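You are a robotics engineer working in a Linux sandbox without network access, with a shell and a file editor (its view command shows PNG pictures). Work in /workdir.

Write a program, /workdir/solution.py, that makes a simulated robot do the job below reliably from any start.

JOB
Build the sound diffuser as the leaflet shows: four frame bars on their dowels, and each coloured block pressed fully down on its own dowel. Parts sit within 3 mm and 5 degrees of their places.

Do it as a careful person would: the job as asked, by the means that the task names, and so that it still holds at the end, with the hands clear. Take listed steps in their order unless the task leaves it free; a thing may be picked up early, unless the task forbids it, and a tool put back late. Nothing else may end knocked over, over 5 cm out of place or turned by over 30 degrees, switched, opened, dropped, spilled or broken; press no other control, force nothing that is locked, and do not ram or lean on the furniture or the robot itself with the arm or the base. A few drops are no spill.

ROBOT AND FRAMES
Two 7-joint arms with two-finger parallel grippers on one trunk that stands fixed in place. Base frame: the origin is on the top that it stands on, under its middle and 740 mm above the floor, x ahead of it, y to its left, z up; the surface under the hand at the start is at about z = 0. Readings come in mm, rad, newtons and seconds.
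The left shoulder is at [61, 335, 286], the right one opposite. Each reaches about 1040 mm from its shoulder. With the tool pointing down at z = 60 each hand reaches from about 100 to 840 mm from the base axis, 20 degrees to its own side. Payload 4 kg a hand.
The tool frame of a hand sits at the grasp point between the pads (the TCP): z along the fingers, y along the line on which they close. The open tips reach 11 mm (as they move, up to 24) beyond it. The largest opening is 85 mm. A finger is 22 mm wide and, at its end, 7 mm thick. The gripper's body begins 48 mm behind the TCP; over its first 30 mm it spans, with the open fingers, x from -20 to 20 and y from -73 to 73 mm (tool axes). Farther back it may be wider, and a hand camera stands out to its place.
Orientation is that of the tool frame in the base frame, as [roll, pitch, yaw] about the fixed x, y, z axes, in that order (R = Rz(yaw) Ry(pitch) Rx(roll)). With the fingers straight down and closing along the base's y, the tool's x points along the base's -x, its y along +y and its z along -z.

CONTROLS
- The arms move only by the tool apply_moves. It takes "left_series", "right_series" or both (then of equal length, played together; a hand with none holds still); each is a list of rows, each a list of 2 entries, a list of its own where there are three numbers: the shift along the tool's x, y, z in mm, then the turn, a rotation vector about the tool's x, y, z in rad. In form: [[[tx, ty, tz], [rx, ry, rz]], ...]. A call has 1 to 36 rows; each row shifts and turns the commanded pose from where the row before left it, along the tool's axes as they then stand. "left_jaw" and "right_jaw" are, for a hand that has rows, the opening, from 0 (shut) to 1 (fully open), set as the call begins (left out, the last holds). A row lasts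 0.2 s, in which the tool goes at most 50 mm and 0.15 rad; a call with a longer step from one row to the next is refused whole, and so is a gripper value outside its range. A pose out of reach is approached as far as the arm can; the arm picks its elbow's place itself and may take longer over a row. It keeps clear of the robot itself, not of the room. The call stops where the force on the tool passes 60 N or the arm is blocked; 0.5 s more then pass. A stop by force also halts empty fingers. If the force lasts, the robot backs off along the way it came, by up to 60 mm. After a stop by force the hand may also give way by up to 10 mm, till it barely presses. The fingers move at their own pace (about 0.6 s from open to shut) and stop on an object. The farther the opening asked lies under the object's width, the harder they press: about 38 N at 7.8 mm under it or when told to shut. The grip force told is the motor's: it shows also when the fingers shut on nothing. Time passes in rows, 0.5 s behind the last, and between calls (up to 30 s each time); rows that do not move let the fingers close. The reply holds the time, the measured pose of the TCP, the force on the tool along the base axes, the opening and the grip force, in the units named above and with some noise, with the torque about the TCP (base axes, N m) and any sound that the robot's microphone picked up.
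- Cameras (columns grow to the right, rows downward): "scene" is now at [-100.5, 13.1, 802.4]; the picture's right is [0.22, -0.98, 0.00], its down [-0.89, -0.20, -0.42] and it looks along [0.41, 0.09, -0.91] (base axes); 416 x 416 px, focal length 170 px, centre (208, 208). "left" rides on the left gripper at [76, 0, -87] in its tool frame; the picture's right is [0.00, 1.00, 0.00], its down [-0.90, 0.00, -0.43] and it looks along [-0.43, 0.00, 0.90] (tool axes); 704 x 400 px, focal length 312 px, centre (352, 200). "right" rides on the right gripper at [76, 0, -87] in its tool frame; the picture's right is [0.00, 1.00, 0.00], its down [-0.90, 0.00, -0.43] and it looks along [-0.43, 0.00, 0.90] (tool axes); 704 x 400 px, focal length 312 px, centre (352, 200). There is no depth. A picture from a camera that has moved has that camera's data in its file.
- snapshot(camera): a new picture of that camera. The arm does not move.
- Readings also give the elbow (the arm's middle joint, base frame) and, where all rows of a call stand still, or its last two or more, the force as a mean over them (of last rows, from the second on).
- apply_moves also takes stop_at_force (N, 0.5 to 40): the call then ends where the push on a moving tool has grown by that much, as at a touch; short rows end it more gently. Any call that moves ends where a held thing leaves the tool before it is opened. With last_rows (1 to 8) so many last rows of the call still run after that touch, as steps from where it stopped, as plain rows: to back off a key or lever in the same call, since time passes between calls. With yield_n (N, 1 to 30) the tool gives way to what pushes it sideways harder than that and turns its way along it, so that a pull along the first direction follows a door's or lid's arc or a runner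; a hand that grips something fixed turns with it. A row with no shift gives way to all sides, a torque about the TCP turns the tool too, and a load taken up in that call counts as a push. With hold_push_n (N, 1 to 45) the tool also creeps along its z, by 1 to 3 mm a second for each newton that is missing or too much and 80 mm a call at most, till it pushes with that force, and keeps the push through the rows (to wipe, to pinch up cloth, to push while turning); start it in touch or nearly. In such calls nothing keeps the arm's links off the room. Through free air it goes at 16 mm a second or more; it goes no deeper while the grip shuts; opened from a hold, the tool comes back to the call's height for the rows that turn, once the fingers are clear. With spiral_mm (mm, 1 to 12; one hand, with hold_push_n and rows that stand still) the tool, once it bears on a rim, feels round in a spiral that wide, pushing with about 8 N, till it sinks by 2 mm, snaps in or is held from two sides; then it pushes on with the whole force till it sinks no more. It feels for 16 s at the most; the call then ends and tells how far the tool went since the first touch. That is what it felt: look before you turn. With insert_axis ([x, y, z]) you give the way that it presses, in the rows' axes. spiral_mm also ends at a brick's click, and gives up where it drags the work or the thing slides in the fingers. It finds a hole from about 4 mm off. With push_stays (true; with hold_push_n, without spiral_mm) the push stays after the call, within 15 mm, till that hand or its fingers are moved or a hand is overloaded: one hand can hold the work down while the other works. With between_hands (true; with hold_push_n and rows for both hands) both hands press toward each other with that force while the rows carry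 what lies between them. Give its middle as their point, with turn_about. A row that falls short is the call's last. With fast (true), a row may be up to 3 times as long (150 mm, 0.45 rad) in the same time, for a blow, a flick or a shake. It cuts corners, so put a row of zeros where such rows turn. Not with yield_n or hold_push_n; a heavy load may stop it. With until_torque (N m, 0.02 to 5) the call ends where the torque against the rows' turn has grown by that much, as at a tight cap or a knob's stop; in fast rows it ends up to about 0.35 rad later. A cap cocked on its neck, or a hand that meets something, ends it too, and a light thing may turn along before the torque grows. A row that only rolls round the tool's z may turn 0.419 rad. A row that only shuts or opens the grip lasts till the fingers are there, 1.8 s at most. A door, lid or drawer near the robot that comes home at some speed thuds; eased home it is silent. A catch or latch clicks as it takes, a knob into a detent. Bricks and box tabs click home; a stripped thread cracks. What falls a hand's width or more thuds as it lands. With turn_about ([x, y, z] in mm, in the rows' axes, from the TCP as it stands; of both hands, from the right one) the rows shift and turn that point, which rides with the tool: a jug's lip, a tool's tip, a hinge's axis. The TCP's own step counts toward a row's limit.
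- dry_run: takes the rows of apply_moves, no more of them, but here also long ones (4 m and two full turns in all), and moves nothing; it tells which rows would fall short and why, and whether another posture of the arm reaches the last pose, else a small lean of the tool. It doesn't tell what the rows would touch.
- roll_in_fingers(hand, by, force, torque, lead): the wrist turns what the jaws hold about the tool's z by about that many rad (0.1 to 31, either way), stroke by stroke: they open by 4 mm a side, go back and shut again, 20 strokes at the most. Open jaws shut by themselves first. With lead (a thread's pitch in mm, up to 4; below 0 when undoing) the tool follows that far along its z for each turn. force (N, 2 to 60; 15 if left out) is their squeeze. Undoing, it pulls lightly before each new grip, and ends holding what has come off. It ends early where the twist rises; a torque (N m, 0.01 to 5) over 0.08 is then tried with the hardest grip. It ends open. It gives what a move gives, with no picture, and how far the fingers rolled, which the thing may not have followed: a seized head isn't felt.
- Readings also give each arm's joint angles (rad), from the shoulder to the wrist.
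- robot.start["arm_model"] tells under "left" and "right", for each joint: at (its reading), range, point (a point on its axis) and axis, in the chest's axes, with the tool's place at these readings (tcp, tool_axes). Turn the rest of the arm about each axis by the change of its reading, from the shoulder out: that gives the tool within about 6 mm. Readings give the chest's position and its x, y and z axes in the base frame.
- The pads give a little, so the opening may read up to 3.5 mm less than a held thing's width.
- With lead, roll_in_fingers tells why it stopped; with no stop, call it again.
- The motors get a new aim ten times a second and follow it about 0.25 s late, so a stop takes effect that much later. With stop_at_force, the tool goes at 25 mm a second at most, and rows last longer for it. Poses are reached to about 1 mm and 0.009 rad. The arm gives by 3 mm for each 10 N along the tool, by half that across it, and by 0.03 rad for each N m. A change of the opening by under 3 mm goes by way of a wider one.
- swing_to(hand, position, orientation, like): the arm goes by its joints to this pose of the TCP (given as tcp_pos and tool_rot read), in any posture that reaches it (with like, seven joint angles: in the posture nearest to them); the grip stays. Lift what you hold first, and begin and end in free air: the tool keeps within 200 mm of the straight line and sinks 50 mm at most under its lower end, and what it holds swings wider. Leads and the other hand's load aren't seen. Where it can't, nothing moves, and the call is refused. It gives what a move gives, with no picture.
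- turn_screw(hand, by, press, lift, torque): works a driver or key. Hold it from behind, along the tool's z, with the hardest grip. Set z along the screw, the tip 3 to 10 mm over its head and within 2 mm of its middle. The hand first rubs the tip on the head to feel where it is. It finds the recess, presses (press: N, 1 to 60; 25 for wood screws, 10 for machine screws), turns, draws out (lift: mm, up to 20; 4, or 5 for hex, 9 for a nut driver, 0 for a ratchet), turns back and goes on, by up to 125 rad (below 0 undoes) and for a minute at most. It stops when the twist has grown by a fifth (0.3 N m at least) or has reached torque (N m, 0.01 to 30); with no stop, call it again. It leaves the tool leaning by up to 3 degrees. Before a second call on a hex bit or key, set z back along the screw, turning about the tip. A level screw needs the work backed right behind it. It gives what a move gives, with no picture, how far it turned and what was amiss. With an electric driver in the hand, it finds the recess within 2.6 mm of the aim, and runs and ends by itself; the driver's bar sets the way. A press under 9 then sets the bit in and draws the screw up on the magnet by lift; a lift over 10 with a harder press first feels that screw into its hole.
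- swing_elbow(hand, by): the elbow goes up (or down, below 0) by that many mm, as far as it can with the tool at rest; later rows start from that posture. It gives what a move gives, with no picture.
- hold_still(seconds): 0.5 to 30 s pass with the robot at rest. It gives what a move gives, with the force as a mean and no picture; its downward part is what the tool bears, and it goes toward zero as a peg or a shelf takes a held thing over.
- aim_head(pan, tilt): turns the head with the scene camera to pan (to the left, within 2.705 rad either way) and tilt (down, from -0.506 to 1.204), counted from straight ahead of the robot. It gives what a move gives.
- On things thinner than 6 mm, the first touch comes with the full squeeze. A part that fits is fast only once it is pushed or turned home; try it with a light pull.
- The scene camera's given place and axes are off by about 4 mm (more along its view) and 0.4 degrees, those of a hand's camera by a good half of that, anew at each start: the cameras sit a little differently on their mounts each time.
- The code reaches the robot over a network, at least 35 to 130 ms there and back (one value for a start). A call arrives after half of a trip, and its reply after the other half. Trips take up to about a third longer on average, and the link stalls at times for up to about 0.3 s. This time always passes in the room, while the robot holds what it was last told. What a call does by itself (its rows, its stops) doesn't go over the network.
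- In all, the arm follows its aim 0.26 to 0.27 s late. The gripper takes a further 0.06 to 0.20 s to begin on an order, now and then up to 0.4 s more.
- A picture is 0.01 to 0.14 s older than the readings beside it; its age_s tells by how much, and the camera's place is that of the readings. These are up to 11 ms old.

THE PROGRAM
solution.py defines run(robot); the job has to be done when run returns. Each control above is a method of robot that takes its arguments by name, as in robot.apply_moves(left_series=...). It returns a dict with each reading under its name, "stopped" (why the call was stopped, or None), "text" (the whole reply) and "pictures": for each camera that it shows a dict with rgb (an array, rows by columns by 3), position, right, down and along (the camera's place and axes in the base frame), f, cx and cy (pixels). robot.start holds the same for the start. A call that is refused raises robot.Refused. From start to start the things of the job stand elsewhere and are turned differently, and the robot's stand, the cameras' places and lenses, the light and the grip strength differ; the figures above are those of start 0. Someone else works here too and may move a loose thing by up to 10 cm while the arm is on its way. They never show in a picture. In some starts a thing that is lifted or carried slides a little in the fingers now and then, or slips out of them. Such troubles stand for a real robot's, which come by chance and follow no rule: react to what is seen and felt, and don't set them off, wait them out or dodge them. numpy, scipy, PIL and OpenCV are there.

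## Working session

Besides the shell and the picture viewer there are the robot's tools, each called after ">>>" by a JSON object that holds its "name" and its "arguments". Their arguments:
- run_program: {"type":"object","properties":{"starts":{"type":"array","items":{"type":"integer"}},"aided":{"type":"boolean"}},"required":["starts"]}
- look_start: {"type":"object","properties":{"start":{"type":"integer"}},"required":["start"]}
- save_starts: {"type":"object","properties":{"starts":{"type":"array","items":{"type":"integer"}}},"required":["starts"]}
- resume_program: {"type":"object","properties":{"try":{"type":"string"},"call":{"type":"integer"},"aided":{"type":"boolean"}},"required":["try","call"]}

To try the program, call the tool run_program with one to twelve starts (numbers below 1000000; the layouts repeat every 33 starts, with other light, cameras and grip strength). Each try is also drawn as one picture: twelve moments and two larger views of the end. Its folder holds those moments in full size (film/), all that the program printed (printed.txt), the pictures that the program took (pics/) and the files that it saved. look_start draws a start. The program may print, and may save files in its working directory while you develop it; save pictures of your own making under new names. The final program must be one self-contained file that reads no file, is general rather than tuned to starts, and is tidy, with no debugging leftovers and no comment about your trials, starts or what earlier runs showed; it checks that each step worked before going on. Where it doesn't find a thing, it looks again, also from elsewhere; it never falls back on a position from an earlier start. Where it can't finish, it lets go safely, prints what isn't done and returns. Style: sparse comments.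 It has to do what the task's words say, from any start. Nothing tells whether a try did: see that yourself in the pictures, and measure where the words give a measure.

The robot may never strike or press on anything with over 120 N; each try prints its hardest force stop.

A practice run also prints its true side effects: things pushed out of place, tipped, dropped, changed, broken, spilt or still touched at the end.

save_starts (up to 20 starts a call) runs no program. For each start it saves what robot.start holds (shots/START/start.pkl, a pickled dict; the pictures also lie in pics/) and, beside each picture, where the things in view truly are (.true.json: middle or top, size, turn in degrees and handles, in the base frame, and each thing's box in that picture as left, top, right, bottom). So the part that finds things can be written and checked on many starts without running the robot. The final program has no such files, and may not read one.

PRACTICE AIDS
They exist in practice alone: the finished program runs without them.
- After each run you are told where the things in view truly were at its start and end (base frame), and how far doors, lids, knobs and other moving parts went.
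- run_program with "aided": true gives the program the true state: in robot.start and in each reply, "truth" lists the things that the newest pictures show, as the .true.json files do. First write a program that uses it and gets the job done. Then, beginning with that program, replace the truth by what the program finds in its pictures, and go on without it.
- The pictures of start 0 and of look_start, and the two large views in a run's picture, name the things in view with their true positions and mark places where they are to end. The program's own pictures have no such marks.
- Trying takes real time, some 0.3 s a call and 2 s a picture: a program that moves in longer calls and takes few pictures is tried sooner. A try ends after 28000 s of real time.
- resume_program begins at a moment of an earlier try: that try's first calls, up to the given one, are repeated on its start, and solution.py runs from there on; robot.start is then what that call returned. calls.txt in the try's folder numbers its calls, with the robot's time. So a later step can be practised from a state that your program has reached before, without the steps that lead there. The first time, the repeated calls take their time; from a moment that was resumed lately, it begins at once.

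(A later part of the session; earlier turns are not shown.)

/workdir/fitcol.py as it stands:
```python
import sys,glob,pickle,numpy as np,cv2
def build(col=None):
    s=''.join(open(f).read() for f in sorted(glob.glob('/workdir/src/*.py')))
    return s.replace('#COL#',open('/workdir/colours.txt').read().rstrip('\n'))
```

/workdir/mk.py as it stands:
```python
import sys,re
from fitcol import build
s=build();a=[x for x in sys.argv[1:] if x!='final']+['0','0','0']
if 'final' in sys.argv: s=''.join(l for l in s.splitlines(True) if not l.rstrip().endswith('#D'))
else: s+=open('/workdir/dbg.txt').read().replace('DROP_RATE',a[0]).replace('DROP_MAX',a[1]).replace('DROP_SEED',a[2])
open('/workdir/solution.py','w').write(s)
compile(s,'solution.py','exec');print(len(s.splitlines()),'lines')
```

```bash
cd /workdir && sed -n 301,600p src/g_job.py; cat dbg.txt; cat dev.py; cat t13.py; cat t15.py; cat lg.sh
```

```text
    def put_aside(self, part):
        return self.cheapest([part], lambda p: self.table_targets(p, flips_needed(p), False)) or self.push(part)

    def make_room(self, part, move, depth=2):
        """A plan that takes away a loose part which stands in the way of this move of the part."""
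        bench, loose = self.bench, self.bench.loose
        near = sorted(bench.others(part), key=lambda p: part.distance(p.middle))

        def works_without(count):
            bench.loose = [part] + near[count:]
            plan = move(part)
            bench.loose = loose
            return plan is not None

        if not (depth and near and works_without(len(near))):
            return None
        blocker = next(p for count, p in enumerate(near, 1) if works_without(count))
        return self.put_aside(blocker) or self.make_room(blocker, self.put_aside, depth - 1)

    def moves(self, kind):
        """The moves that would bring the leaflet's step on, the most direct first; None where there is none."""
        due = [p for p in self.bench.loose if p.kind == kind]
        yield self.carry_on([p for p in self.bench.loose if not rests(p) or p.top > SAFE_HEIGHT], kind)
        yield self.carry_on(due, kind)
        yield from map(self.push, due)
        for part in due:
            yield self.make_room(part, lambda p: self.carry_on([p], kind) or self.push(p))

    def choose_drop(self, kind):
        """Where the part that is already in the hand goes."""
        rig = self.rig
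        part = rig.held.at(rig.tool @ rig.held.T)
        options = [self.board_targets(part)] * (part.kind == kind and not self.regrip)
        options += [self.table_targets(part, flips, ahead) for ahead in (True, False) for flips in range(3)]
        for targets in options:
            if drop := best_drop(rig.hand, rig.held, targets, self.bench.obstacles(clutter=True)):
                return Plan(drop[0], rig.hand, part, rig.tool, 0, drop[1])
        raise Setback(f"there is no room to put the {part.kind} part down")

    def choose_pick(self, kind):
        """The best move that the robot's own check finds within reach."""
        rig, bench = self.rig, self.bench
        while bench.unsure:
            if (part := bench.unsure.pop()) in bench.loose:
                bench.find_holes(part)
        for _ in range(8):
            if not (plan := next(filter(None, self.moves(kind)), None)):
                break
            rig.use(plan.hand)
            first, second = (hover(tool, plan.held, rig.safe_height) for tool in (plan.pick, plan.drop))
            self.banned.append((plan.hand, plan.pick))
            if rig.can_follow([*route(rig.hand, rig.aim, first, None, rig.safe_height), plan.pick, first,
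                               *route(rig.hand, first, second, plan.held, rig.safe_height), plan.drop]):
                return plan
            note("BANNED")  #D
        self.banned.clear()
        self.idle += PATIENCE // 5
        raise Setback(f"no {kind} part can be taken")

    def grasp(self, plan):
        rig, bench, part = self.rig, self.bench, plan.part
        rig.travel(rig.over(backed_off(plan.pick, 45), 10), opening=grip_width(plan.held) + plan.room)
        bench.track_part(part, rig.look())
        rig.move(backed_off(part.T @ inv(plan.held.T), 45))
        bench.track_part(part, rig.look())
        grasp = part.T @ inv(plan.held.T)
        rig.move(backed_off(grasp, 36))
        if not rig.bring((0, 0, 0), grasp[:3, 3], stop_at_force=5):
            if gap(rig.tool, grasp) > 4:
                raise Setback("the fingers met something on the way down")
            rig.move(raised(rig.aim, 1.5))
        rig.set_jaws(0)
        rig.held = part.at(squared(inv(rig.tool) @ part.T))
        if not rig.holds():
            rig.held = None
            rig.set_jaws(rig.read("width") + 2 * plan.room)
            raise Setback(f"the fingers did not close on the {part.kind} part")
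        bench.loose.remove(part)
        self.banned.pop()
        self.regrip = False

    def lift(self, plan):
        rig = self.rig
        if not rests(plan.part) and not rig.move(backed_off(rig.aim, 15), stop_at_force=6):
            rig.check_hold()
            self.release()
            raise Setback(f"the {plan.part.kind} part is stuck")
        rig.rise()
        rig.check_hold()

    def sight(self, plan):
        """Looks at the held part and the board. Gives the tool pose that seats the part, and the seat."""
        rig, bench, place = self.rig, self.bench, PLACES[plan.place]
        rig.check_hold()
        view = rig.look()
        bench.track_held(view)
        board = bench.track_board(view, rig.held.at(view.tool @ rig.held.T))
        seat = carry(board, holes(place).mean(0)) - view.tool[:3, :3] @ SIGHT_BIAS
        target = min(turns(bench.placed(place)), key=lambda T: angle(T, plan.target))
        tool = level(target @ inv(rig.held.T))
        tool = pose(seat - carry(tool, holes(rig.held).mean(0))) @ tool
        if angle(rig.held.T, plan.held.T) + gap(rig.held.T, plan.held.T) / 60 > 0.07:
            cramped = pose_cost(rig.hand, tool, rig.held, RELEASE_ROOM, bench.obstacles()) == math.inf
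            if cramped or grip_depth(rig.held) < 8:
                self.regrip = True
                raise Setback(f"the {place.kind} part has slid too far in the fingers")
        return tool, seat

    def height(self, seat):
        return carry(self.rig.tool, holes(self.rig.held).mean(0))[2] - seat[2]

    def tap(self, spot):
        """Taps the part down round a spot that it bears on. Gives the shift at which it sinks in, or None."""
        rig, foot = self.rig, holes(self.rig.held).mean(0)
        spot = spot + (0, 0, self.height(spot))
        for radius, turn in [(0, 0)] + TAPS:
            shift = np.array([radius * math.cos(turn), radius * math.sin(turn), 0])
            above = rig.placing(foot, spot + shift + (0, 0, 3))
            rig.move(raised(rig.aim, max(0, (above - rig.aim)[2, 3])), above, raised(above, -9), step=3)
            rig.check_hold()
            note("  tap", shift, self.height(spot), rig.read("wrist_force"))  #D
            if self.height(spot) < -3 and rig.read("wrist_force")[2] < 9:
                return shift
        return None

    def lower(self, place, seat):
        """Lowers the part from just over its neighbours. Tells whether it has got onto its dowel."""
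        rig, foot = self.rig, holes(self.rig.held).mean(0)
        entry, away = way_in(place, self.bench.filled)
        away = self.bench.board[:3, :3] @ away
        for lift in (10, 6, 3):
            if not rig.bring(foot, seat + away + (0, 0, entry + lift), stop_at_force=8):
                return False
        note("  off", carry(rig.tool, foot) - seat - away - (0, 0, entry + 3))  #D
        rig.heard = ""
        stages = [away + (0, 0, 13)] + [np.array([0, 0, 12])] * int(away.any()) + [np.array([0, 0, 3])]
        for _ in range(4):
            while rig.bring(foot, seat + stages[0], stop_at_force=8) and len(stages) > 1:
                stages.pop(0)
            rig.check_hold()
            note("  down", self.height(seat), rig.heard, rig.read("wrist_force"))  #D
            if self.height(seat) < 6.5 or "snap" in rig.heard:
                return True
            if self.height(seat) > entry + 5 or (shift := self.tap(seat + stages[0])) is None:
                break
            seat = seat + shift
            stages = [stage for stage in stages if stage[2] < self.height(seat)] or stages[-1:]
        return False

    def press(self, index, seat):
        """Presses the part home, lets go and makes sure that it sits."""
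        rig, snapped = self.rig, False
        for push in (7, 7, 9, 10):
            rig.move(raised(rig.aim, rig.measured()[2, 3] - push - rig.aim[2, 3]), step=3)
            note("  press", self.height(seat), rig.heard, rig.read("wrist_force"), rig.read("moment"))  #D
            snapped = "snap" in rig.heard and self.height(seat) < 2.5
            bar_down = PLACES[index].kind == "bar" and self.height(seat) < 2.5 and rig.read("wrist_force")[2] > 4
            if snapped or bar_down or self.height(seat) < -5 or not rig.holds():
                break
        rig.move(raised(rig.aim, rig.measured()[2, 3] - 0.5 - rig.aim[2, 3]), step=4)
        note("  RESID", rig.hand, rig.held.kind, rig.tool[:3, :3].T @ (carry(rig.tool, holes(rig.held).mean(0)) - seat), 0, rig.read("wrist_force"))  #D
        self.release()
        if not snapped and not self.bench.confirm(index):
            raise Setback(f"the {PLACES[index].kind} part does not sit")
        self.bench.filled.append(index)

    def insert(self, plan):
        rig, place = self.rig, PLACES[plan.place]
        entry = way_in(place, self.bench.filled)[0]
        rig.travel(rig.over(plan.drop))
        goal, seat = self.sight(plan)
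        for _ in range(2):
            rig.move(raised(goal, entry + 22))
            goal, seat = self.sight(plan)
            if angle(goal, rig.tool) > 0.009:
                rig.move(raised(goal, entry + 14))
            if self.lower(place, seat):
                return self.press(plan.place, seat)
            rig.move(raised(rig.aim, goal[2, 3] + entry + 14 - rig.aim[2, 3]), step=10)
        self.regrip = True
        raise Setback(f"the {place.kind} part did not go onto its dowel")

    def release(self):
        self.rig.set_jaws(grip_width(self.rig.held) + RELEASE_ROOM)
        self.rig.held = None
        self.rig.rise()

    def set_aside(self, plan):
        rig, bench = self.rig, self.bench
        rig.travel(rig.over(plan.drop))
        bench.track_held(rig.look())
        goal = level(plan.target @ inv(rig.held.T))
        rig.move(raised(goal, 30))
        rig.move(raised(goal, -25), step=3, stop_at_force=3)
        rig.check_hold()
        part = plan.part.at(plan.target)
        bench.loose.append(part)
        bench.mind_height()
        self.release()
        bench.latest = [rig.look()]
        bench.track_part(part, bench.latest[0])
        bench.unsure += [part] * self.regrip

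    def shove(self, plan):
        rig, bench, part = self.rig, self.bench, plan.part
        back = pose(SHOVE_ROOM * (plan.pick - plan.drop)[:3, 3] / gap(plan.pick, plan.drop))
        rig.travel(rig.over(plan.pick), opening=0)
        bench.track_part(part, rig.look())
        start = back @ part.T @ inv(plan.held.T)
        rig.move(raised(start, 100))
        if not rig.move(start, stop_at_force=5):
            raise Setback("the fingers met something on the way down")
        rig.move(plan.drop, stop_at_force=6)
        part.T = pose((rig.tool - plan.pick)[:3, 3] * (1, 1, 0)) @ part.T
        rig.move(back @ rig.aim)
        rig.rise()
        bench.look_again(part.middle)

    def advance(self):
        """One move toward the end of the leaflet's current step."""
        rig, bench = self.rig, self.bench
        bench.mind_height()
        kind, holding = PLACES[bench.open_places()[0]].kind, rig.held is not None
        plan = self.choose_drop(kind) if holding else self.choose_pick(kind)
        note("PLAN", plan.part.kind + "(push)" * isinstance(plan, Shove), plan.hand, plan.part.middle.round(), plan.place, plan.target[:3, 3].round(), round(plan.cost, 1), heading(plan.pick), heading(plan.drop), plan.held.middle, plan.room, "ON DOWEL" * int(plan.on_dowel))  #D
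        if isinstance(plan, Shove):
            return self.shove(plan)
        if not holding:
            self.grasp(plan)
            if plan.on_dowel:
                rig.heard = ""
                return self.press(plan.place, holes(bench.placed(PLACES[plan.place])).mean(0))
            self.lift(plan)
        return self.set_aside(plan) if plan.place is None else self.insert(plan)

    def clear_hand(self):
        """Lifts the hand clear of the parts, empty unless it holds its part properly."""
        rig = self.rig
        if rig.held and not rig.holds():
            rig.held = None
            rig.set_jaws(rig.read("width") + RELEASE_ROOM)
        rig.rise()

    def build(self):
        """Works till all parts are seen to sit. Gives up once many moves in a row bring no progress."""
        rig, bench = self.rig, self.bench
        rig.begin()
        bench.survey()
        most, trouble = 0, None
        while self.idle < PATIENCE:
            try:
                if trouble:
                    trouble = None
                    self.clear_hand()
                    bench.look_again(rig.tool[:3, 3])
                if bench.open_places():
                    self.advance()
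                else:
                    bench.inspect()
                    if not bench.open_places():
                        return
                    raise Setback("a part does not sit")
            except Setback as why:
                note("SETBACK", why)  #D
                print(str(why).replace("the ", "").replace(" part", "")[:40], end="; ")  #D
                trouble = why
            most, self.idle = (len(bench.filled), 0) if len(bench.filled) > most else (most, self.idle + 1)
        raise trouble or Setback("no headway was made")

    def withdraw(self):
        """Sets down what the hand may still hold and parks it."""
        self.clear_hand()
        if self.rig.held:
            self.set_aside(self.choose_drop(None))
        self.rig.park()


def run(robot):
    job = Job(robot)
    inject(job)  #D
    for stage in (job.build, job.withdraw):
        try:
            stage()
        except Setback as why:
            print("Stopped:", why)
    left = [PLACES[i].kind for i in job.bench.open_places()]
    print("Not fitted: " + ", ".join(left) if left else "All parts are fitted.")
    dump(job)  #D


import pickle
LOG = None
KEPT = []
np.set_printoptions(precision=2, suppress=True, linewidth=200)


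def note(*a):
    global LOG
    LOG = LOG or open("log.txt", "w")
    f = lambda x: round(float(x), 2) if isinstance(x, (float, np.floating)) else tuple(f(y) for y in x) if isinstance(x, tuple) else x
    print(*[f(x) for x in a], file=LOG, flush=True)


def trace(rig, options):
    r = rig.reading
    ex = {k: v for k, v in r.items() if k not in rig.robot.start and "joints allow" not in k and "mean force" not in k and k not in ("truth", "stops so far")}
    goal = rig.aim
    T = rig.measured()
    note("      mv", r["time"], rig.hand[0], goal[:3, 3].round(1), "e", (T[:3, 3] - goal[:3, 3]).round(1), (1000 * Rotation.from_matrix(T[:3, :3] @ goal[:3, :3].T).as_rotvec()).round(),
         "F", rig.read("wrist_force"), "w", rig.read("width"), "q3", rig.read("joint angles")[2], (r["stopped"] or "")[:75], {k: str(v)[:60] for k, v in ex.items() if "stopped" not in k} or "")


def keep(rig, view):
    import sys
    fr = sys._getframe()
    while fr and not isinstance(fr.f_locals.get("self"), (Job, Bench)):
        fr = fr.f_back
    j = fr.f_locals["self"] if fr else None
    j = getattr(j, "bench", j)
    bx = lambda p: p and (p.T.copy(), p.size, p.kind)
    st = j and dict(board=j.board, filled=list(j.filled), loose=[bx(p) for p in j.loose], held=bx(rig.held), leaflets=[bx(p) for p in j.leaflets])
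    KEPT.append(dict(jpg=cv2.imencode(".png", view.rgb)[1], given=view.given, f=view.f, hand=rig.hand, state=st,
                     reading={k: v for k, v in rig.reading.items() if k not in ("pictures", "truth")}))
    note("    pic", len(KEPT) - 1)


def dump(job):
    pickle.dump(dict(views=KEPT, model=job.rig.robot.start["arm_model"], cams={h: (c.error, c.table) for h, c in job.rig.cameras.items()}), open("views.pkl", "wb"))


DROP = DROP_RATE


def inject(job):
    import atexit
    atexit.register(lambda: dump(job))
    rig, rng = job.rig, np.random.default_rng(int(job.rig.robot.start["left_tcp_pos"][0] * 10) + DROP_SEED)
    travel, count = rig.travel, {}

    def dropping(goal, **options):
        if rig.held and rng.random() < DROP and count.get(len(job.bench.filled), 0) < 1 and sum(count.values()) < DROP_MAX:
            count[len(job.bench.filled)] = 1
            poses = steps_along(rig.aim, route(rig.hand, rig.aim, goal, rig.held, rig.safe_height), 40)
            k = int(rng.integers(1, len(poses)))
            if rng.random() < 0.3:
                k = len(poses) - 1
            note("INJECT", k, len(poses), poses[k][:3, 3])
            print("DROP", rig.held.kind, end=" ")
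            if k > 1:
                rig.move(*poses[1:k])
            rig.move(*poses[k:k + 4], opening=grip_width(rig.held) + 12, rest=3)
            rig.check_hold()
        travel(goal, **options)
    rig.travel = dropping
import sys,glob,pickle,numpy as np,cv2,time
from fitcol import build
if open('/workdir/core.py').read()!=build():open('/workdir/core.py','w').write(build())
import core;core.note=lambda *a:None
from core import *
from col0 import truth
np.set_printoptions(precision=2,suppress=True,linewidth=170)
def load(i):
    D=pickle.load(open(f'/workdir/data/s{i}.pkl','rb'))
    cams={h:Camera(h) for h in HANDS};V=[]
    for p in D['shots']:
        v=View(p,cams[p['hand']],p['state'][p['hand']+'_width'],arm_links(D['start']['arm_model'],p['state']));v.tag=p['tag'];v.hand=p['hand'];V.append(v)
    for h in HANDS:cams[h].table=table_colour([v for v in V if v.hand==h and v.tag=='survey'])
    T=[]
    for t in truth(D):
        k=t['name'].split()[0];k={'frame':'bar','diffuser':'board'}.get(k,k)
        T.append(Box(flat(*t['centre'][:2],SIZE[k][2]/2,np.radians(t['yaw'])),SIZE[k],k))
    return V,cams,T
IDS=[0,1,3,4,10,12,13,15,17,25,26,32]
PAL={'table':(120,110,60),'board':(255,0,255),'bar':(200,40,40),'white':(255,255,255),'orange':(255,160,0),'teal':(0,220,220),'black':(0,0,255)}
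def oddsim(v): return (sum(v.odds[k][...,None]*np.array(c) for k,c in PAL.items())*(.35+.65*v.clear[...,None])).astype(np.uint8)
def grid(ims,n,name='tmp/m.png',s=1):
    ims=list(ims)+[ims[0]*0]*(-len(ims)%n)
    M=np.vstack([np.hstack(ims[i:i+n]) for i in range(0,len(ims),n)])
    cv2.imwrite('/workdir/'+name,cv2.resize(M,None,fx=s,fy=s,interpolation=cv2.INTER_AREA if s<1 else cv2.INTER_CUBIC)[...,::-1])
def fitcolours(sets):
    rng=np.random.default_rng(0);X={k:[] for k in PAL}
    for V,T in sets:
        for v in V:
            lab=np.zeros((400,704),np.uint8);K=list(PAL)
            for t in sorted(T,key=lambda t:-np.linalg.norm(t.middle-v.eye)-1000*(t.kind=='board')):
                m=v.cover([t]).astype(np.uint8);lab[cv2.dilate(m,np.ones((5,5)))>0]=9;lab[cv2.erode(m,np.ones((5,5)))>0]=K.index(t.kind)
            r,u=np.mgrid[:400,:704];d=np.stack([(u-351.5)/v.f,(r-199.5)/v.f,np.ones_like(u)],-1)@v.T[:3,:3].T;P=v.eye-d*(v.eye[2]/d[...,2:])
            by=[t for t in T if t.kind=='board'][0].middle[1]
            lab[(lab==0)&~((P[...,0]>30)&(P[...,0]<460)&(P[...,1]>by-330)&(P[...,1]<by+300))]=9
            lab[v.clear<1]=9;F=log_colour(v.rgb)-v.camera.table
            for j,k in enumerate(K):
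                x=F[lab==j]
                if len(x)>50:X[k].append(x[rng.integers(len(x),size=200)])
    out=''
    for k in PAL:
        x=np.vstack(X[k]).astype(float);w=np.ones(len(x))
        for it in range(30):
            m=w@x/w.sum();C=((x-m).T*w)@(x-m)/w.sum();d2=((x-m)@np.linalg.inv(C)*(x-m)).sum(1);w=10/(7+d2)*(d2<30)
        s=np.sqrt(np.diag(C));R=C/np.outer(s,s);f=lambda a,n:tuple(round(float(q),n) for q in a)
        out+=f'    "{k}": ({f(m,3)}, {f(s,3)}, {f([R[0,1],R[0,2],R[1,2]],2)}),\n'
    open('/workdir/colours.txt','w').write(out);print(out)
class Run:
    def __init__(s,pat):
        s.dir=sorted(glob.glob(f'/workdir/runs/{pat}' if 'start' in pat else f'/workdir/runs/{pat}*'))[-1];s.D=pickle.load(open(s.dir+'/views.pkl','rb'));s.cams={h:Camera(h) for h in HANDS}
        for h,(e,t) in s.D['cams'].items():s.cams[h].error,s.cams[h].table=e,t
        s.n=len(s.D['views'])
    def __getitem__(s,i):
        d=s.D['views'][i];g=d['given']
        p=dict(rgb=cv2.imdecode(d['jpg'],1),f=d['f'],cx=352,cy=200,position=g[:3,3],right=g[:3,0],down=g[:3,1],along=g[:3,2])
        v=View(p,s.cams[d['hand']],d['reading'][d['hand']+'_width'],arm_links(s.D['model'],d['reading']));v.hand=d['hand'];v.reading=d['reading']
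        st=d['state'] or s.D['views'][i-1]['state'];v.board,v.filled=st['board'],st['filled'];v.loose=[Box(*b) for b in st['loose']];v.leaflets=[Box(*b) for b in st['leaflets']]
        v.held=st['held'] and Box(*st['held']);v.load=[v.held.at(v.tool@v.held.T)] if v.held else []
        v.built=[b.at(v.board@b.T) for b in assembly(v.filled).boxes] if v.board is not None else []
        return v
def draw(v,boxes,im=None,col=(0,255,0)):
    im=v.rgb.copy() if im is None else im
    for b in boxes:
        c=b.corners()
        if carry(inv(v.T),c)[:,2].min()<10:continue
        p=np.round((v.project(c)-.5)*8).astype(int)
        for i in range(8):
            for j in(1,2,4):
                if not i&j:cv2.line(im,tuple(p[i]),tuple(p[i|j]),col,1,cv2.LINE_AA,3)
    return im
def rv(T):return 1000*Rotation.from_matrix(T[:3,:3]).as_rotvec()
def showfit(v,T,sh,bl,im=None,reach=1.5):
    im=cv2.resize(v.rgb,None,fx=2,fy=2,interpolation=cv2.INTER_CUBIC) if im is None else im
    p,t,d=sh.edges(T,v,bl);w=carry(T,p);n,o,st,r=find_edges(v,w,t@T[:3,:3].T,d,reach);px=v.project(w)
    for a,b,s_ in zip(px,px+n*o[:,None],st):
        f=lambda a:tuple(np.round((2*a-.5)*8).astype(int))
        cv2.line(im,f(a),f(b),(255,0,0),1,cv2.LINE_AA,3);cv2.circle(im,f(a),8,(0,255,0) if s_>.2 else(0,0,255),-1,cv2.LINE_AA,3)
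    return im
from dev import *
import types
def job_at(R,i):
    v=R[i]
    j=Job(types.SimpleNamespace(start={}));b=j.bench;j.rig.hand=v.hand
    b.board,b.filled,b.loose,b.leaflets=v.board,list(v.filled),v.loose,v.leaflets
    k=next(R[i] for i in range(14,40) if len(R[i].loose)>=18)
    b.overview=[R[k] for k in range(14)];b.clutter=Clutter(b.overview,k.loose+k.built)
    return j
def chain(j,p):
    t=time.time();out=[];saved=[(o,o.T) for o in j.bench.loose];ok=False
    for n in range(10):
        plan=next(filter(None,j.moves(p.kind)),None)
        if not plan:out.append('NONE');break
        out.append(f"{'' if plan.part is p else plan.part.kind+'-'}{'push-'*isinstance(plan,Shove)}{plan.hand[0]}{flips_needed(plan.part)}>{flips_needed(plan.part.at(plan.target))}({plan.cost:.1f})");plan.part.T=plan.target
        if plan.place is not None:ok=True;break
    for o,T in saved:o.T=T
    print(p.kind,p.middle.round(),round(yaw_of(p.T),2),' '.join(out),round(time.time()-t),flush=True);return ok
if __name__=='__main__':
    R=Run(sys.argv[1]);j=job_at(R,int(sys.argv[2]));rng=np.random.default_rng(1);kind=sys.argv[3]
    p=[q for q in j.bench.loose if q.kind==kind][0]
    j.bench.loose=[q for q in j.bench.loose if q.kind!=kind or q is p]
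    if not int(sys.argv[4]):chain(j,p)
    for trial in range(int(sys.argv[4])):
        while True:
            q=standing(kind,STANCES[rng.choice([0,3,4,5] if kind=='bar' else [1,2,3,4,5])],rng.uniform(0,560),rng.uniform(-450,500),rng.uniform(0,6.3))
            c=clearance(q.surface(9)[0],j.bench.obstacles(p)[1:])
            if -1<c<8 and j.bench.clutter.distance(q.corners()).min()>0 and not behind(j.bench.leaflets,q) and min(robot_room(h,q.surface(9)[0]) for h in HANDS)>-15:break
        p.T=q.T;chain(j,p)
from t13 import *
import core
def updates(R):
    pic=0
    for l in open(R.dir+'/log.txt'):
        if l.startswith('    pic'):pic=int(l.split()[1])
        if l.startswith('refound') and 'refound []' not in l:yield pic,l
if __name__=='__main__':
  for pat in sys.argv[1:]:
    R=Run(pat);j0=job_at(R,20)
    for pic,l in updates(R):
        j=j0;v=R[pic];b=j.bench;b.board,b.filled,b.loose=v.board,list(v.filled),v.loose;b.latest=[R[i] for i in range(pic-2,pic+1)]
        out=[];core.note=lambda *a:out.append(a) if a[0] in('refound','gone') else 0
        t=time.time();b.update(R[pic].tool[:3,3])
        f=lambda s:' '.join(str(s).replace('array','').replace('np.float64','').replace('refound','').split())[:230]
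        print(pat,pic,round(time.time()-t),'\n   old',f(l.split(' {')[0]),'\n   new',f(out[-1][1]),flush=True)
#!/bin/bash
# lg.sh run pattern
grep -E "${2:-^PLAN|SETBACK|INJECT|refound|gone|holes|SLIP|BANNED}" /workdir/runs/$1/log.txt | sed -e 's/array//g; s/  */ /g; s/\[ /[/g; s/\.\([] ,]\)/\1/g' | cut -c1-${3:-150}
```

```bash
cd /workdir && python -c "import dev" && ls runs && (timeout 500 python t13.py 017_start20 20 bar 8 > tmp/a.txt 2>&1 &) ; timeout 500 python t13.py 017_start21 20 teal 8; cat tmp/a.txt
```

```text
003_start0
004_start0
005_start0
006_start0
008_start1
008_start3
009_start0
009_start10
009_start12
009_start13
009_start15
009_start17
009_start25
009_start26
009_start32
009_start4
010_start4
011_start1
011_start12
011_start13
011_start15
011_start17
011_start4
012_start4
013_start0
013_start1
013_start12
014_start2
014_start5
014_start6
014_start7
014_start8
014_start9
015_start11
015_start14
016_start11
016_start16
016_start18
016_start19
017_start19
017_start20
017_start21
teal [272. 482.  18.] -0.22 l1>0(4.0) l0>0(0.0) 1
teal [406. 171.  18.] 2.72 l1>0(7.4) l0>0(0.0) 3
teal [ 136. -206.   18.] 0.46 l1>1(0.1) l1>0(3.5) l0>0(0.0) 6
teal [427. 213.  42.] 0.81 l2>1(4.8) r1>0(6.4) r0>0(0.4) 11
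teal [ 274. -248.   18.] 0.84 r1>0(7.4) r0>0(0.4) 2
teal [160. 261.  18.] 2.79 l1>0(12.4) l0>0(0.0) 1
teal [322. 468.  18.] 2.89 l1>0(4.7) l0>0(0.0) 1
teal [ 150. -181.   18.] -1.09 r1>0(12.7) l0>0(0.0) 1
bar [204. -24.   9.] 2.32 r2>1(6.4) l1>0(15.3) l0>0(3.8) 20
```

```bash
cd /workdir && sleep 60; cat tmp/a.txt; python mk.py
```

```text
bar [204. -24.   9.] 2.32 r2>1(6.4) l1>0(15.3) l0>0(3.8) 20
bar [259. 390.   9.] 1.99 l2>1(5.6) r1>0(16.1) r0>0(3.5) 7
bar [ 530. -118.    9.] -1.53 r2>1(5.5) l1>0(11.2) l0>0(3.8) 17
bar [303. -69.   9.] 2.21 r2>1(5.9) r1>0(11.9) r0>0(3.5) 14
bar [315. 376.   9.] 1.24 l0>0(4.9) 1
bar [312. -48.   9.] -0.5 r2>1(8.7) l1>0(15.3) l0>0(3.8) 18
1847 lines
```

>>> {"name": "run_program", "arguments": {"starts": [22,23,24,27,28,29]}}

```text
start 22: the program ran to its end; ended at 871 s after 516 calls; force stops 0; side effects: none; picture: runs/018_start22/film.png
truly, at the start (base frame, mm): diffuser back board middle [316.0, -43.0, 15.0], turned -85.0 degrees; frame bar middle [274.0, 262.0, 9.0], turned 175.0 degrees; frame bar middle [123.0, -57.0, 9.0], turned 58.0 degrees; frame bar middle [333.0, 355.0, 9.0], turned 170.0 degrees; frame bar middle [237.0, -320.0, 9.0], turned -171.0 degrees; white block middle [130.0, 256.0, 18.0], turned 154.0 degrees; white block middle [164.0, -189.0, 18.0], turned 152.0 degrees; white block middle [129.0, 118.0, 18.0], turned 16.0 degrees; orange block middle [470.0, -161.0, 30.0], turned -168.0 degrees; orange block middle [281.0, 189.0, 30.0], turned 64.0 degrees; orange block middle [319.0, -241.0, 30.0], turned -86.0 degrees; orange block middle [261.0, 116.0, 30.0], turned -117.0 degrees; teal block middle [509.0, -270.0, 43.0], turned -173.0 degrees; teal block middle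 [444.0, 173.0, 43.0], turned 155.0 degrees; teal block middle [445.0, -334.0, 43.0], turned 62.0 degrees; teal block middle [475.0, 113.0, 43.0], turned 94.0 degrees
truly, at the end (base frame, mm): diffuser back board middle [316.0, -43.0, 15.0], turned -86.0 degrees; frame bar middle [300.0, 41.0, 29.0], turned -176.0 degrees; frame bar middle [232.0, -58.0, 29.0], turned 94.0 degrees; frame bar middle [400.0, -28.0, 29.0], turned 94.0 degrees; frame bar middle [330.0, -127.0, 29.0], turned -176.0 degrees; white block middle [376.0, -95.0, 38.0], turned -175.0 degrees; white block middle [261.0, -66.0, 38.0], turned 4.0 degrees; white block middle [330.0, 14.0, 38.0], turned 5.0 degrees; orange block middle [264.0, -103.0, 50.0], turned 4.0 degrees; orange block middle [370.0, -20.0, 50.0], turned -86.0 degrees; orange block middle [256.0, 9.0, 50.0], turned -86.0 degrees; orange block middle [298.0, -63.0, 50.0], turned 95.0 degrees; teal block middle [373.0, -58.0, 63.0], turned -176.0 degrees; teal block middle [293.0, 12.0, 63.0], turned 4.0 degrees; teal block middle [301.0, -100.0, 63.0], turned 4.0 degrees; teal block middle [333.0, -23.0, 63.0], turned 4.0 degrees
orange slipped out; orange is not where it was; All parts are fitted.

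start 23: the program ran to its end; ended at 774 s after 499 calls; force stops 0; side effects: none; picture: runs/018_start23/film.png
truly, at the start (base frame, mm): diffuser back board middle [333.0, 105.0, 15.0], turned -90.0 degrees; frame bar middle [281.0, 318.0, 9.0], turned -176.0 degrees; frame bar middle [378.0, -193.0, 9.0], turned -178.0 degrees; frame bar middle [308.0, 391.0, 9.0], turned -177.0 degrees; frame bar middle [253.0, -238.0, 9.0], turned 180.0 degrees; white block middle [120.0, 175.0, 18.0], turned -139.0 degrees; white block middle [475.0, 118.0, 18.0], turned 48.0 degrees; white block middle [211.0, 244.0, 18.0], turned 29.0 degrees; orange block middle [297.0, -131.0, 30.0], turned 18.0 degrees; orange block middle [278.0, -65.0, 30.0], turned 174.0 degrees; orange block middle [328.0, 246.0, 30.0], turned -46.0 degrees; teal block middle [69.0, -127.0, 43.0], turned -21.0 degrees; teal block middle [471.0, 189.0, 43.0], turned -120.0 degrees; teal block middle [507.0, -205.0, 43.0], turned 164.0 degrees; teal block middle [409.0, 272.0, 43.0], turned 179.0 degrees; black block middle [198.0, 26.0, 55.0], turned 54.0 degrees
truly, at the end (base frame, mm): diffuser back board middle [332.0, 107.0, 15.0], turned -91.0 degrees; frame bar middle [340.0, 22.0, 29.0], turned 179.0 degrees; frame bar middle [247.0, 99.0, 29.0], turned -91.0 degrees; frame bar middle [324.0, 192.0, 29.0], turned 179.0 degrees; frame bar middle [417.0, 115.0, 29.0], turned 90.0 degrees; white block middle [275.0, 89.0, 38.0], turned 89.0 degrees; white block middle [351.0, 163.0, 38.0], turned -91.0 degrees; white block middle [388.0, 50.0, 38.0], turned -91.0 degrees; orange block middle [276.0, 163.0, 50.0], turned -1.0 degrees; orange block middle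 [275.0, 51.0, 50.0], turned 179.0 degrees; orange block middle [313.0, 88.0, 50.0], turned 179.0 degrees; orange block middle [388.0, 125.0, 50.0], turned 180.0 degrees; teal block middle [351.0, 125.0, 63.0], turned -1.0 degrees; teal block middle [314.0, 163.0, 63.0], turned -1.0 degrees; teal block middle [313.0, 51.0, 63.0], turned -1.0 degrees; teal block middle [388.0, 87.0, 63.0], turned 180.0 degrees
bar slipped out; orange is not where it was; All parts are fitted.

start 24: the program ran to its end; ended at 721 s after 476 calls; force stops 0; side effects: none; picture: runs/018_start24/film.png
truly, at the start (base frame, mm): diffuser back board middle [325.0, 190.0, 15.0], turned -90.0 degrees; frame bar middle [320.0, 462.0, 9.0], turned -180.0 degrees; frame bar middle [161.0, -86.0, 9.0], turned 80.0 degrees; frame bar middle [247.0, 517.0, 9.0], turned -170.0 degrees; frame bar middle [367.0, -100.0, 9.0], turned 164.0 degrees; white block middle [454.0, 540.0, 18.0], turned 163.0 degrees; white block middle [237.0, -93.0, 18.0], turned -16.0 degrees; white block middle [404.0, 406.0, 18.0], turned 171.0 degrees; orange block middle [459.0, 62.0, 30.0], turned 31.0 degrees; orange block middle [478.0, 455.0, 30.0], turned 31.0 degrees; orange block middle [175.0, 239.0, 30.0], turned 114.0 degrees; orange block middle [460.0, 298.0, 30.0], turned -88.0 degrees; teal block middle [185.0, 74.0, 43.0], turned 148.0 degrees; teal block middle [200.0, 379.0, 43.0], turned 45.0 degrees; teal block middle [337.0, -16.0, 43.0], turned 120.0 degrees; teal block middle [466.0, 376.0, 43.0], turned 98.0 degrees
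truly, at the end (base frame, mm): diffuser back board middle [325.0, 189.0, 15.0], turned -91.0 degrees; frame bar middle [333.0, 105.0, 29.0], turned 180.0 degrees; frame bar middle [409.0, 198.0, 29.0], turned -91.0 degrees; frame bar middle [316.0, 274.0, 29.0], turned 179.0 degrees; frame bar middle [240.0, 181.0, 29.0], turned -91.0 degrees; white block middle [344.0, 245.0, 38.0], turned 89.0 degrees; white block middle [381.0, 133.0, 38.0], turned 179.0 degrees; white block middle [268.0, 171.0, 38.0], turned 180.0 degrees; orange block middle [381.0, 208.0, 50.0], turned -1.0 degrees; orange block middle [269.0, 246.0, 50.0], turned -91.0 degrees; orange block middle [306.0, 171.0, 50.0], turned 89.0 degrees; orange block middle [268.0, 134.0, 50.0], turned -91.0 degrees; teal block middle [344.0, 208.0, 63.0], turned 179.0 degrees; teal block middle [306.0, 133.0, 63.0], turned -91.0 degrees; teal block middle [381.0, 170.0, 63.0], turned 89.0 degrees; teal block middle [307.0, 246.0, 63.0], turned 0.0 degrees
fingers did not close on bar; All parts are fitted.

start 27: the program ran to its end; ended at 930 s after 539 calls; force stops 0; side effects: none; picture: runs/018_start27/film.png
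truly, at the start (base frame, mm): diffuser back board middle [325.0, -10.0, 15.0], turned -90.0 degrees; frame bar middle [113.0, 200.0, 9.0], turned -50.0 degrees; frame bar middle [154.0, -249.0, 9.0], turned 4.0 degrees; frame bar middle [425.0, 350.0, 9.0], turned -13.0 degrees; frame bar middle [234.0, -316.0, 9.0], turned -173.0 degrees; white block middle [290.0, 248.0, 18.0], turned -100.0 degrees; white block middle [488.0, -260.0, 18.0], turned -90.0 degrees; white block middle [463.0, 75.0, 18.0], turned 92.0 degrees; orange block middle [158.0, -132.0, 30.0], turned 179.0 degrees; orange block middle [150.0, 63.0, 30.0], turned 112.0 degrees; orange block middle [388.0, -204.0, 30.0], turned 144.0 degrees; orange block middle [377.0, 154.0, 30.0], turned 77.0 degrees; teal block middle [91.0, -128.0, 43.0], turned -112.0 degrees; teal block middle [213.0, 351.0, 43.0], turned -85.0 degrees; teal block middle [486.0, -135.0, 43.0], turned 72.0 degrees; teal block middle [303.0, 150.0, 43.0], turned -125.0 degrees
truly, at the end (base frame, mm): diffuser back board middle [326.0, -10.0, 15.0], turned -90.0 degrees; frame bar middle [411.0, -1.0, 29.0], turned 90.0 degrees; frame bar middle [318.0, 75.0, 29.0], turned 0.0 degrees; frame bar middle [242.0, -19.0, 29.0], turned -90.0 degrees; frame bar middle [335.0, -94.0, 29.0], turned 180.0 degrees; white block middle [270.0, -29.0, 38.0], turned 90.0 degrees; white block middle [345.0, 46.0, 38.0], turned -91.0 degrees; white block middle [382.0, -67.0, 38.0], turned 0.0 degrees; orange block middle [270.0, -66.0, 50.0], turned -91.0 degrees; orange block middle [383.0, 8.0, 50.0], turned -1.0 degrees; orange block middle [270.0, 46.0, 50.0], turned 0.0 degrees; orange block middle [308.0, -29.0, 50.0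], turned -90.0 degrees; teal block middle [345.0, 8.0, 63.0], turned 89.0 degrees; teal block middle [307.0, -66.0, 63.0], turned 179.0 degrees; teal block middle [383.0, -29.0, 63.0], turned 180.0 degrees; teal block middle [308.0, 46.0, 63.0], turned 89.0 degrees
bar slipped out; bar slipped out; All parts are fitted.

start 28: the program ran to its end; ended at 765 s after 468 calls; force stops 0; side effects: none; picture: runs/018_start28/film.png
truly, at the start (base frame, mm): diffuser back board middle [325.0, 190.0, 15.0], turned -90.0 degrees; frame bar middle [353.0, 493.0, 9.0], turned -171.0 degrees; frame bar middle [102.0, -50.0, 9.0], turned -107.0 degrees; frame bar middle [326.0, 424.0, 9.0], turned -7.0 degrees; frame bar middle [316.0, -131.0, 9.0], turned 180.0 degrees; white block middle [471.0, 47.0, 18.0], turned 48.0 degrees; white block middle [475.0, 385.0, 18.0], turned -71.0 degrees; orange block middle [465.0, 124.0, 30.0], turned 48.0 degrees; orange block middle [293.0, 354.0, 30.0], turned 153.0 degrees; orange block middle [250.0, 46.0, 30.0], turned 135.0 degrees; orange block middle [167.0, 343.0, 30.0], turned 14.0 degrees; teal block middle [412.0, -2.0, 43.0], turned 91.0 degrees; teal block middle [455.0, 575.0, 43.0], turned 137.0 degrees; teal block middle [486.0, -115.0, 43.0], turned -131.0 degrees; teal block middle [145.0, 274.0, 43.0], turned -109.0 degrees; black block middle [152.0, 100.0, 55.0], turned -127.0 degrees
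truly, at the end (base frame, mm): diffuser back board middle [325.0, 190.0, 15.0], turned -90.0 degrees; frame bar middle [410.0, 199.0, 29.0], turned 90.0 degrees; frame bar middle [335.0, 105.0, 29.0], turned 1.0 degrees; frame bar middle [316.0, 274.0, 29.0], turned 0.0 degrees; frame bar middle [240.0, 180.0, 29.0], turned -90.0 degrees; white block middle [382.0, 134.0, 38.0], turned -90.0 degrees; white block middle [344.0, 246.0, 38.0], turned 91.0 degrees; white block middle [269.0, 171.0, 38.0], turned -179.0 degrees; orange block middle [381.0, 209.0, 50.0], turned -89.0 degrees; orange block middle [269.0, 246.0, 50.0], turned 90.0 degrees; orange block middle [306.0, 171.0, 50.0], turned 0.0 degrees; orange block middle [269.0, 133.0, 50.0], turned -89.0 degrees; teal block middle [344.0, 208.0, 63.0], turned 90.0 degrees; teal block middle [381.0, 171.0, 63.0], turned 90.0 degrees; teal block middle [306.0, 246.0, 63.0], turned -89.0 degrees; teal block middle [307.0, 133.0, 63.0], turned 90.0 degrees
All parts are fitted.

start 29: the program ran to its end; ended at 831 s after 511 calls; force stops 0; side effects: none; picture: runs/018_start29/film.png
truly, at the start (base frame, mm): diffuser back board middle [315.0, 109.0, 15.0], turned -90.0 degrees; frame bar middle [211.0, 331.0, 9.0], turned -163.0 degrees; frame bar middle [313.0, -180.0, 9.0], turned 180.0 degrees; frame bar middle [252.0, 432.0, 9.0], turned -180.0 degrees; frame bar middle [270.0, -227.0, 9.0], turned 172.0 degrees; white block middle [173.0, 243.0, 18.0], turned -15.0 degrees; white block middle [151.0, -171.0, 18.0], turned 85.0 degrees; white block middle [469.0, 188.0, 18.0], turned -113.0 degrees; orange block middle [314.0, -129.0, 30.0], turned 18.0 degrees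; orange block middle [408.0, 313.0, 30.0], turned 32.0 degrees; orange block middle [461.0, -231.0, 30.0], turned 148.0 degrees; orange block middle [104.0, 247.0, 30.0], turned -30.0 degrees; teal block middle [254.0, -57.0, 43.0], turned -153.0 degrees; teal block middle [109.0, 163.0, 43.0], turned 43.0 degrees; teal block middle [326.0, -50.0, 43.0], turned -135.0 degrees; teal block middle [464.0, 467.0, 43.0], turned -51.0 degrees
truly, at the end (base frame, mm): diffuser back board middle [315.0, 110.0, 15.0], turned -90.0 degrees; frame bar middle [230.0, 101.0, 29.0], turned -90.0 degrees; frame bar middle [323.0, 25.0, 29.0], turned 0.0 degrees; frame bar middle [399.0, 120.0, 29.0], turned 90.0 degrees; frame bar middle [305.0, 195.0, 29.0], turned -180.0 degrees; white block middle [333.0, 166.0, 38.0], turned 89.0 degrees; white block middle [371.0, 54.0, 38.0], turned 90.0 degrees; white block middle [258.0, 91.0, 38.0], turned 180.0 degrees; orange block middle [371.0, 129.0, 50.0], turned 0.0 degrees; orange block middle [296.0, 91.0, 50.0], turned 0.0 degrees; orange block middle [258.0, 166.0, 50.0], turned 0.0 degrees; orange block middle [258.0, 54.0, 50.0], turned -180.0 degrees; teal block middle [296.0, 166.0, 63.0], turned 180.0 degrees; teal block middle [371.0, 92.0, 63.0], turned 0.0 degrees; teal block middle [333.0, 129.0, 63.0], turned 90.0 degrees; teal block middle [296.0, 54.0, 63.0], turned 1.0 degrees
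teal slipped out; All parts are fitted.
```

```bash
cd /workdir; ls runs/018_start27 runs/018_start27/film; cat runs/018_start27/printed.txt | head; for s in 22 23 24 27 28 29; do echo "== $s"; ./lg.sh 018_start$s 'SETBACK|INJECT|refound|gone|holes|SLIP|BANNED|tap|DRY' 170; done
```

```text
runs/018_start27:
calls.txt
film
film.png
log.txt
pics
printed.txt
solution.py
views.pkl

runs/018_start27/film:
00_0s.png
01_50s.png
02_77s.png
03_123s.png
04_179s.png
05_225s.png
06_311s.png
07_391s.png
08_542s.png
09_748s.png
10_830s.png
11_930s.png
bar slipped out; bar slipped out; All parts are fitted.
== 22
 tap [0 0 0] -7.73 [1.3, 0.3, -1.1]
 tap [0 0 0] -0.19 [-2.0, 3.5, 11.4]
 tap [2 0 0] -0.19 [-1.7, 3.2, 9.0]
 tap [-1 1.73 0 ] 0.01 [-0.6, 2.5, 11.4]
 tap [-1 -1.73 0 ] 0.01 [-1.1, 1.9, 10.2]
 tap [1 1.73 0 ] -0.09 [-2.1, 2.7, 10.7]
 tap [-2 0 0] 0.01 [-0.7, 3.4, 10.5]
 tap [1 -1.73 0 ] -0.19 [-0.8, 3.6, 10.3]
 tap [2.94 1.7 0 ] -6.08 [1.8, 0.2, 0.0]
SETBACK the orange part slipped out
refound [('orange', ([290, 91, 30]), ([-0, 0, 1]), 0.88)] {'orange': 1}
 holes orange [1 -1] [0.04 0 ] [0 2.49]
SETBACK the orange part is not where it was
gone orange [471.61 -164.8 30 ] 0.0
refound [('orange', ([466, -222, 30]), ([0, 0, 1]), 0.91)] {'orange': 1}
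 holes orange [1 -1] [0.04 0 ] [0 2.42]
 tap [0 0 0] -1.61 [-0.5, 4.6, 17.8]
 tap [2 0 0] -1.9 [-1.7, 3.4, 15.5]
 tap [-1 1.73 0 ] -7.7 [3.0, -1.9, 1.3]
 held [-0.28 0.21 3.95] [0.12 -0.68 0.02] 0.86 1.0 SLIP
 tap [0 0 0] -5.0 [0.8, 1.1, -2.7]
 tap [0 0 0] -5.9 [0.4, -0.2, -0.3]
 tap [0 0 0] -6.29 [-1.4, -0.2, 1.2]
 tap [0 0 0] -2.19 [1.2, 1.2, 1.6]
 tap [2 0 0] -7.19 [-1.3, 2.3, 3.5]
== 23
 tap [0 0 0] -7.8 [-0.4, 0.0, -1.6]
 tap [0 0 0] -6.72 [0.0, -2.3, 0.7]
 held [0.27 0.25 5.84] [0.03 0 -0.07] 0.82 1.0 SLIP
SETBACK the bar part slipped out
refound [('bar', ([292, 412, 9]), ([0, -0, 1]), 0.82)] {'bar': 1}
 holes bar [1 0 0 -1] [0.04 0.04 0.04 0 ] [0 0 0 3.66]
 holes bar [1 0 0 -1] [0.04 0.01 0.04 0 ] [0 1 0 4.83]
 holes bar [1 0 0 -1] [0.04 0.01 0.01 0 ] [0 1 0.81 6.76]
 tap [0 0 0] -5.4 [0.0, 0.2, -0.4]
 held [0.44 0.13 11.98] [-0.2 0.01 0.08] 0.53 1.0 SLIP
 tap [0 0 0] -8.0 [0.3, -0.9, 0.3]
SETBACK the orange part is not where it was
gone orange [296.83 -133.2 30 ] 0.0
refound [('orange', ([348, -176, 30]), ([0, -0, 1]), 0.91)] {'orange': 1}
 holes orange [1 -1] [0.04 0 ] [0 2.38]
 tap [0 0 0] -5.1 [-2.5, -1.3, 0.4]
 held [0.27 0.14 -0.46] [-0.19 -0.03 0 ] 0.74 1.0 SLIP
== 24
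SETBACK the fingers did not close on the bar part
gone bar [364.04 -99.19 9 ] 0.0
refound [('bar', ([374, -161, 9]), ([0, 0, 1]), 0.93)] {'bar': 1}
 holes bar [1 0 0 -1] [0.04 0.04 0.04 0 ] [0 0 0 3.63]
 holes bar [1 0 0 -1] [0.04 0.04 0.01 0 ] [0 0 0.83 5.91]
 holes bar [1 0 0 -1] [0.04 0.01 0.01 0 ] [0 1 0.83 8.02]
 tap [0 0 0] -6.9 [-1.4, -1.4, -0.7]
 tap [0 0 0] -6.5 [-3.1, -1.2, -0.4]
== 27
SETBACK the bar part slipped out
refound [('bar', ([138, 191, 9]), ([0, 0, 1]), 0.98)] {'bar': 1}
 holes bar [1 0 0 -1] [0.04 0.04 0.04 1.4 ] [0 0 0 3.64]
SETBACK the bar part slipped out
gone bar [153.09 -249.54 9 ] 0.19
refound [('bar', ([229, -262, 9]), ([-0, -0, 1]), 0.96), ('bar', ([152, -243, 9]), ([0, -0, 1]), 0.85)] {'bar': 2}
 holes bar [1 0 0 -1] [0.04 0.04 0.04 0 ] [0 0 0 2.81]
 holes bar [1 0 0 -1] [0.04 0.01 0.04 0 ] [0 1.08 0 4.75]
 holes bar [1 0 0 -1] [0.04 0.01 0.01 0 ] [0 1.08 0.82 6.69]
 holes bar [1 0 0 -1] [0.04 0.01 0.04 0 ] [0 0.59 0 7.23]
 holes bar [1 0 0 -1] [0.04 0.01 0.01 0 ] [0 0.59 0.87 8.48]
 tap [0 0 0] 0.01 [0.9, -3.4, 10.9]
 tap [2 0 0] -6.0 [0.2, -1.9, 0.9]
 tap [0 0 0] -3.4 [-2.7, 1.2, 0.6]
 held [0.25 0.39 -0.76] [-0.25 -0.67 0.19] 0.82 0.98 SLIP
 held [-0.94 0.15 4.09] [-0.03 -1.5 -0 ] 0.82 1.0 SLIP
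 held [-1.61 -0.17 5.8 ] [-0.03 -1.6 0.03] 0.76 1.0 SLIP
 tap [0 0 0] -7.8 [0.4, 2.6, 0.3]
== 28
 tap [0 0 0] -0.2 [-1.8, -3.3, 12.1]
 tap [2 0 0] -0.09 [-0.8, -3.6, 12.1]
 tap [-1 1.73 0 ] -0.2 [-0.1, -2.8, 12.1]
 tap [-1 -1.73 0 ] -7.1 [2.0, 1.7, -0.9]
 tap [0 0 0] -0.2 [-1.4, -4.6, 10.2]
 tap [2 0 0] 1.7 [-1.0, -2.6, 12.6]
 tap [-1 1.73 0 ] -0.2 [-0.9, -3.4, 9.8]
 tap [-1 -1.73 0 ] -5.4 [0.9, 2.7, 0.9]
 tap [0 0 0] -0.68 [0.5, 3.8, 11.2]
 tap [2 0 0] 0.19 [-1.8, 1.9, 13.7]
 tap [-1 1.73 0 ] -5.06 [2.7, 0.1, 0.1]
== 29
 tap [0 0 0] -0.31 [-1.0, -4.9, 14.0]
 tap [2 0 0] 0.49 [-0.7, -3.6, 13.8]
 tap [-1 1.73 0 ] 0.53 [0.2, -5.5, 15.7]
 tap [-1 -1.73 0 ] -6.5 [0.6, -0.8, -0.4]
 tap [0 0 0] -3.9 [0.4, -3.5, 0.6]
DRY right hand would fall short: row 10 (row 10: the arm would meet the other arm; short by 20.0 mm and 0.0 rad; another posture of the arm reaches the last pose)
BANNED
 held [0.71 1.58 20.65] [-1.07 0.25 -0.05] 0.64 0.99 SLIP
 tap [0 0 0] 0.21 [-4.0, -3.1, 10.4]
 tap [2 0 0] 0.1 [-5.5, -1.7, 11.2]
 tap [-1 1.73 0 ] 0.22 [-1.7, -5.0, 11.8]
 tap [-1 -1.73 0 ] -6.71 [-0.9, 0.6, 0.8]
SETBACK the teal part slipped out
refound [('teal', ([392, 266, 18]), ([-1, 0, 0]), 0.9)] {'teal': 1}
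 holes teal [0 -0] [0.04 0.21] [0 0.21]
 tap [0 0 0] -7.31 [0.3, 0.8, -0.4]
```

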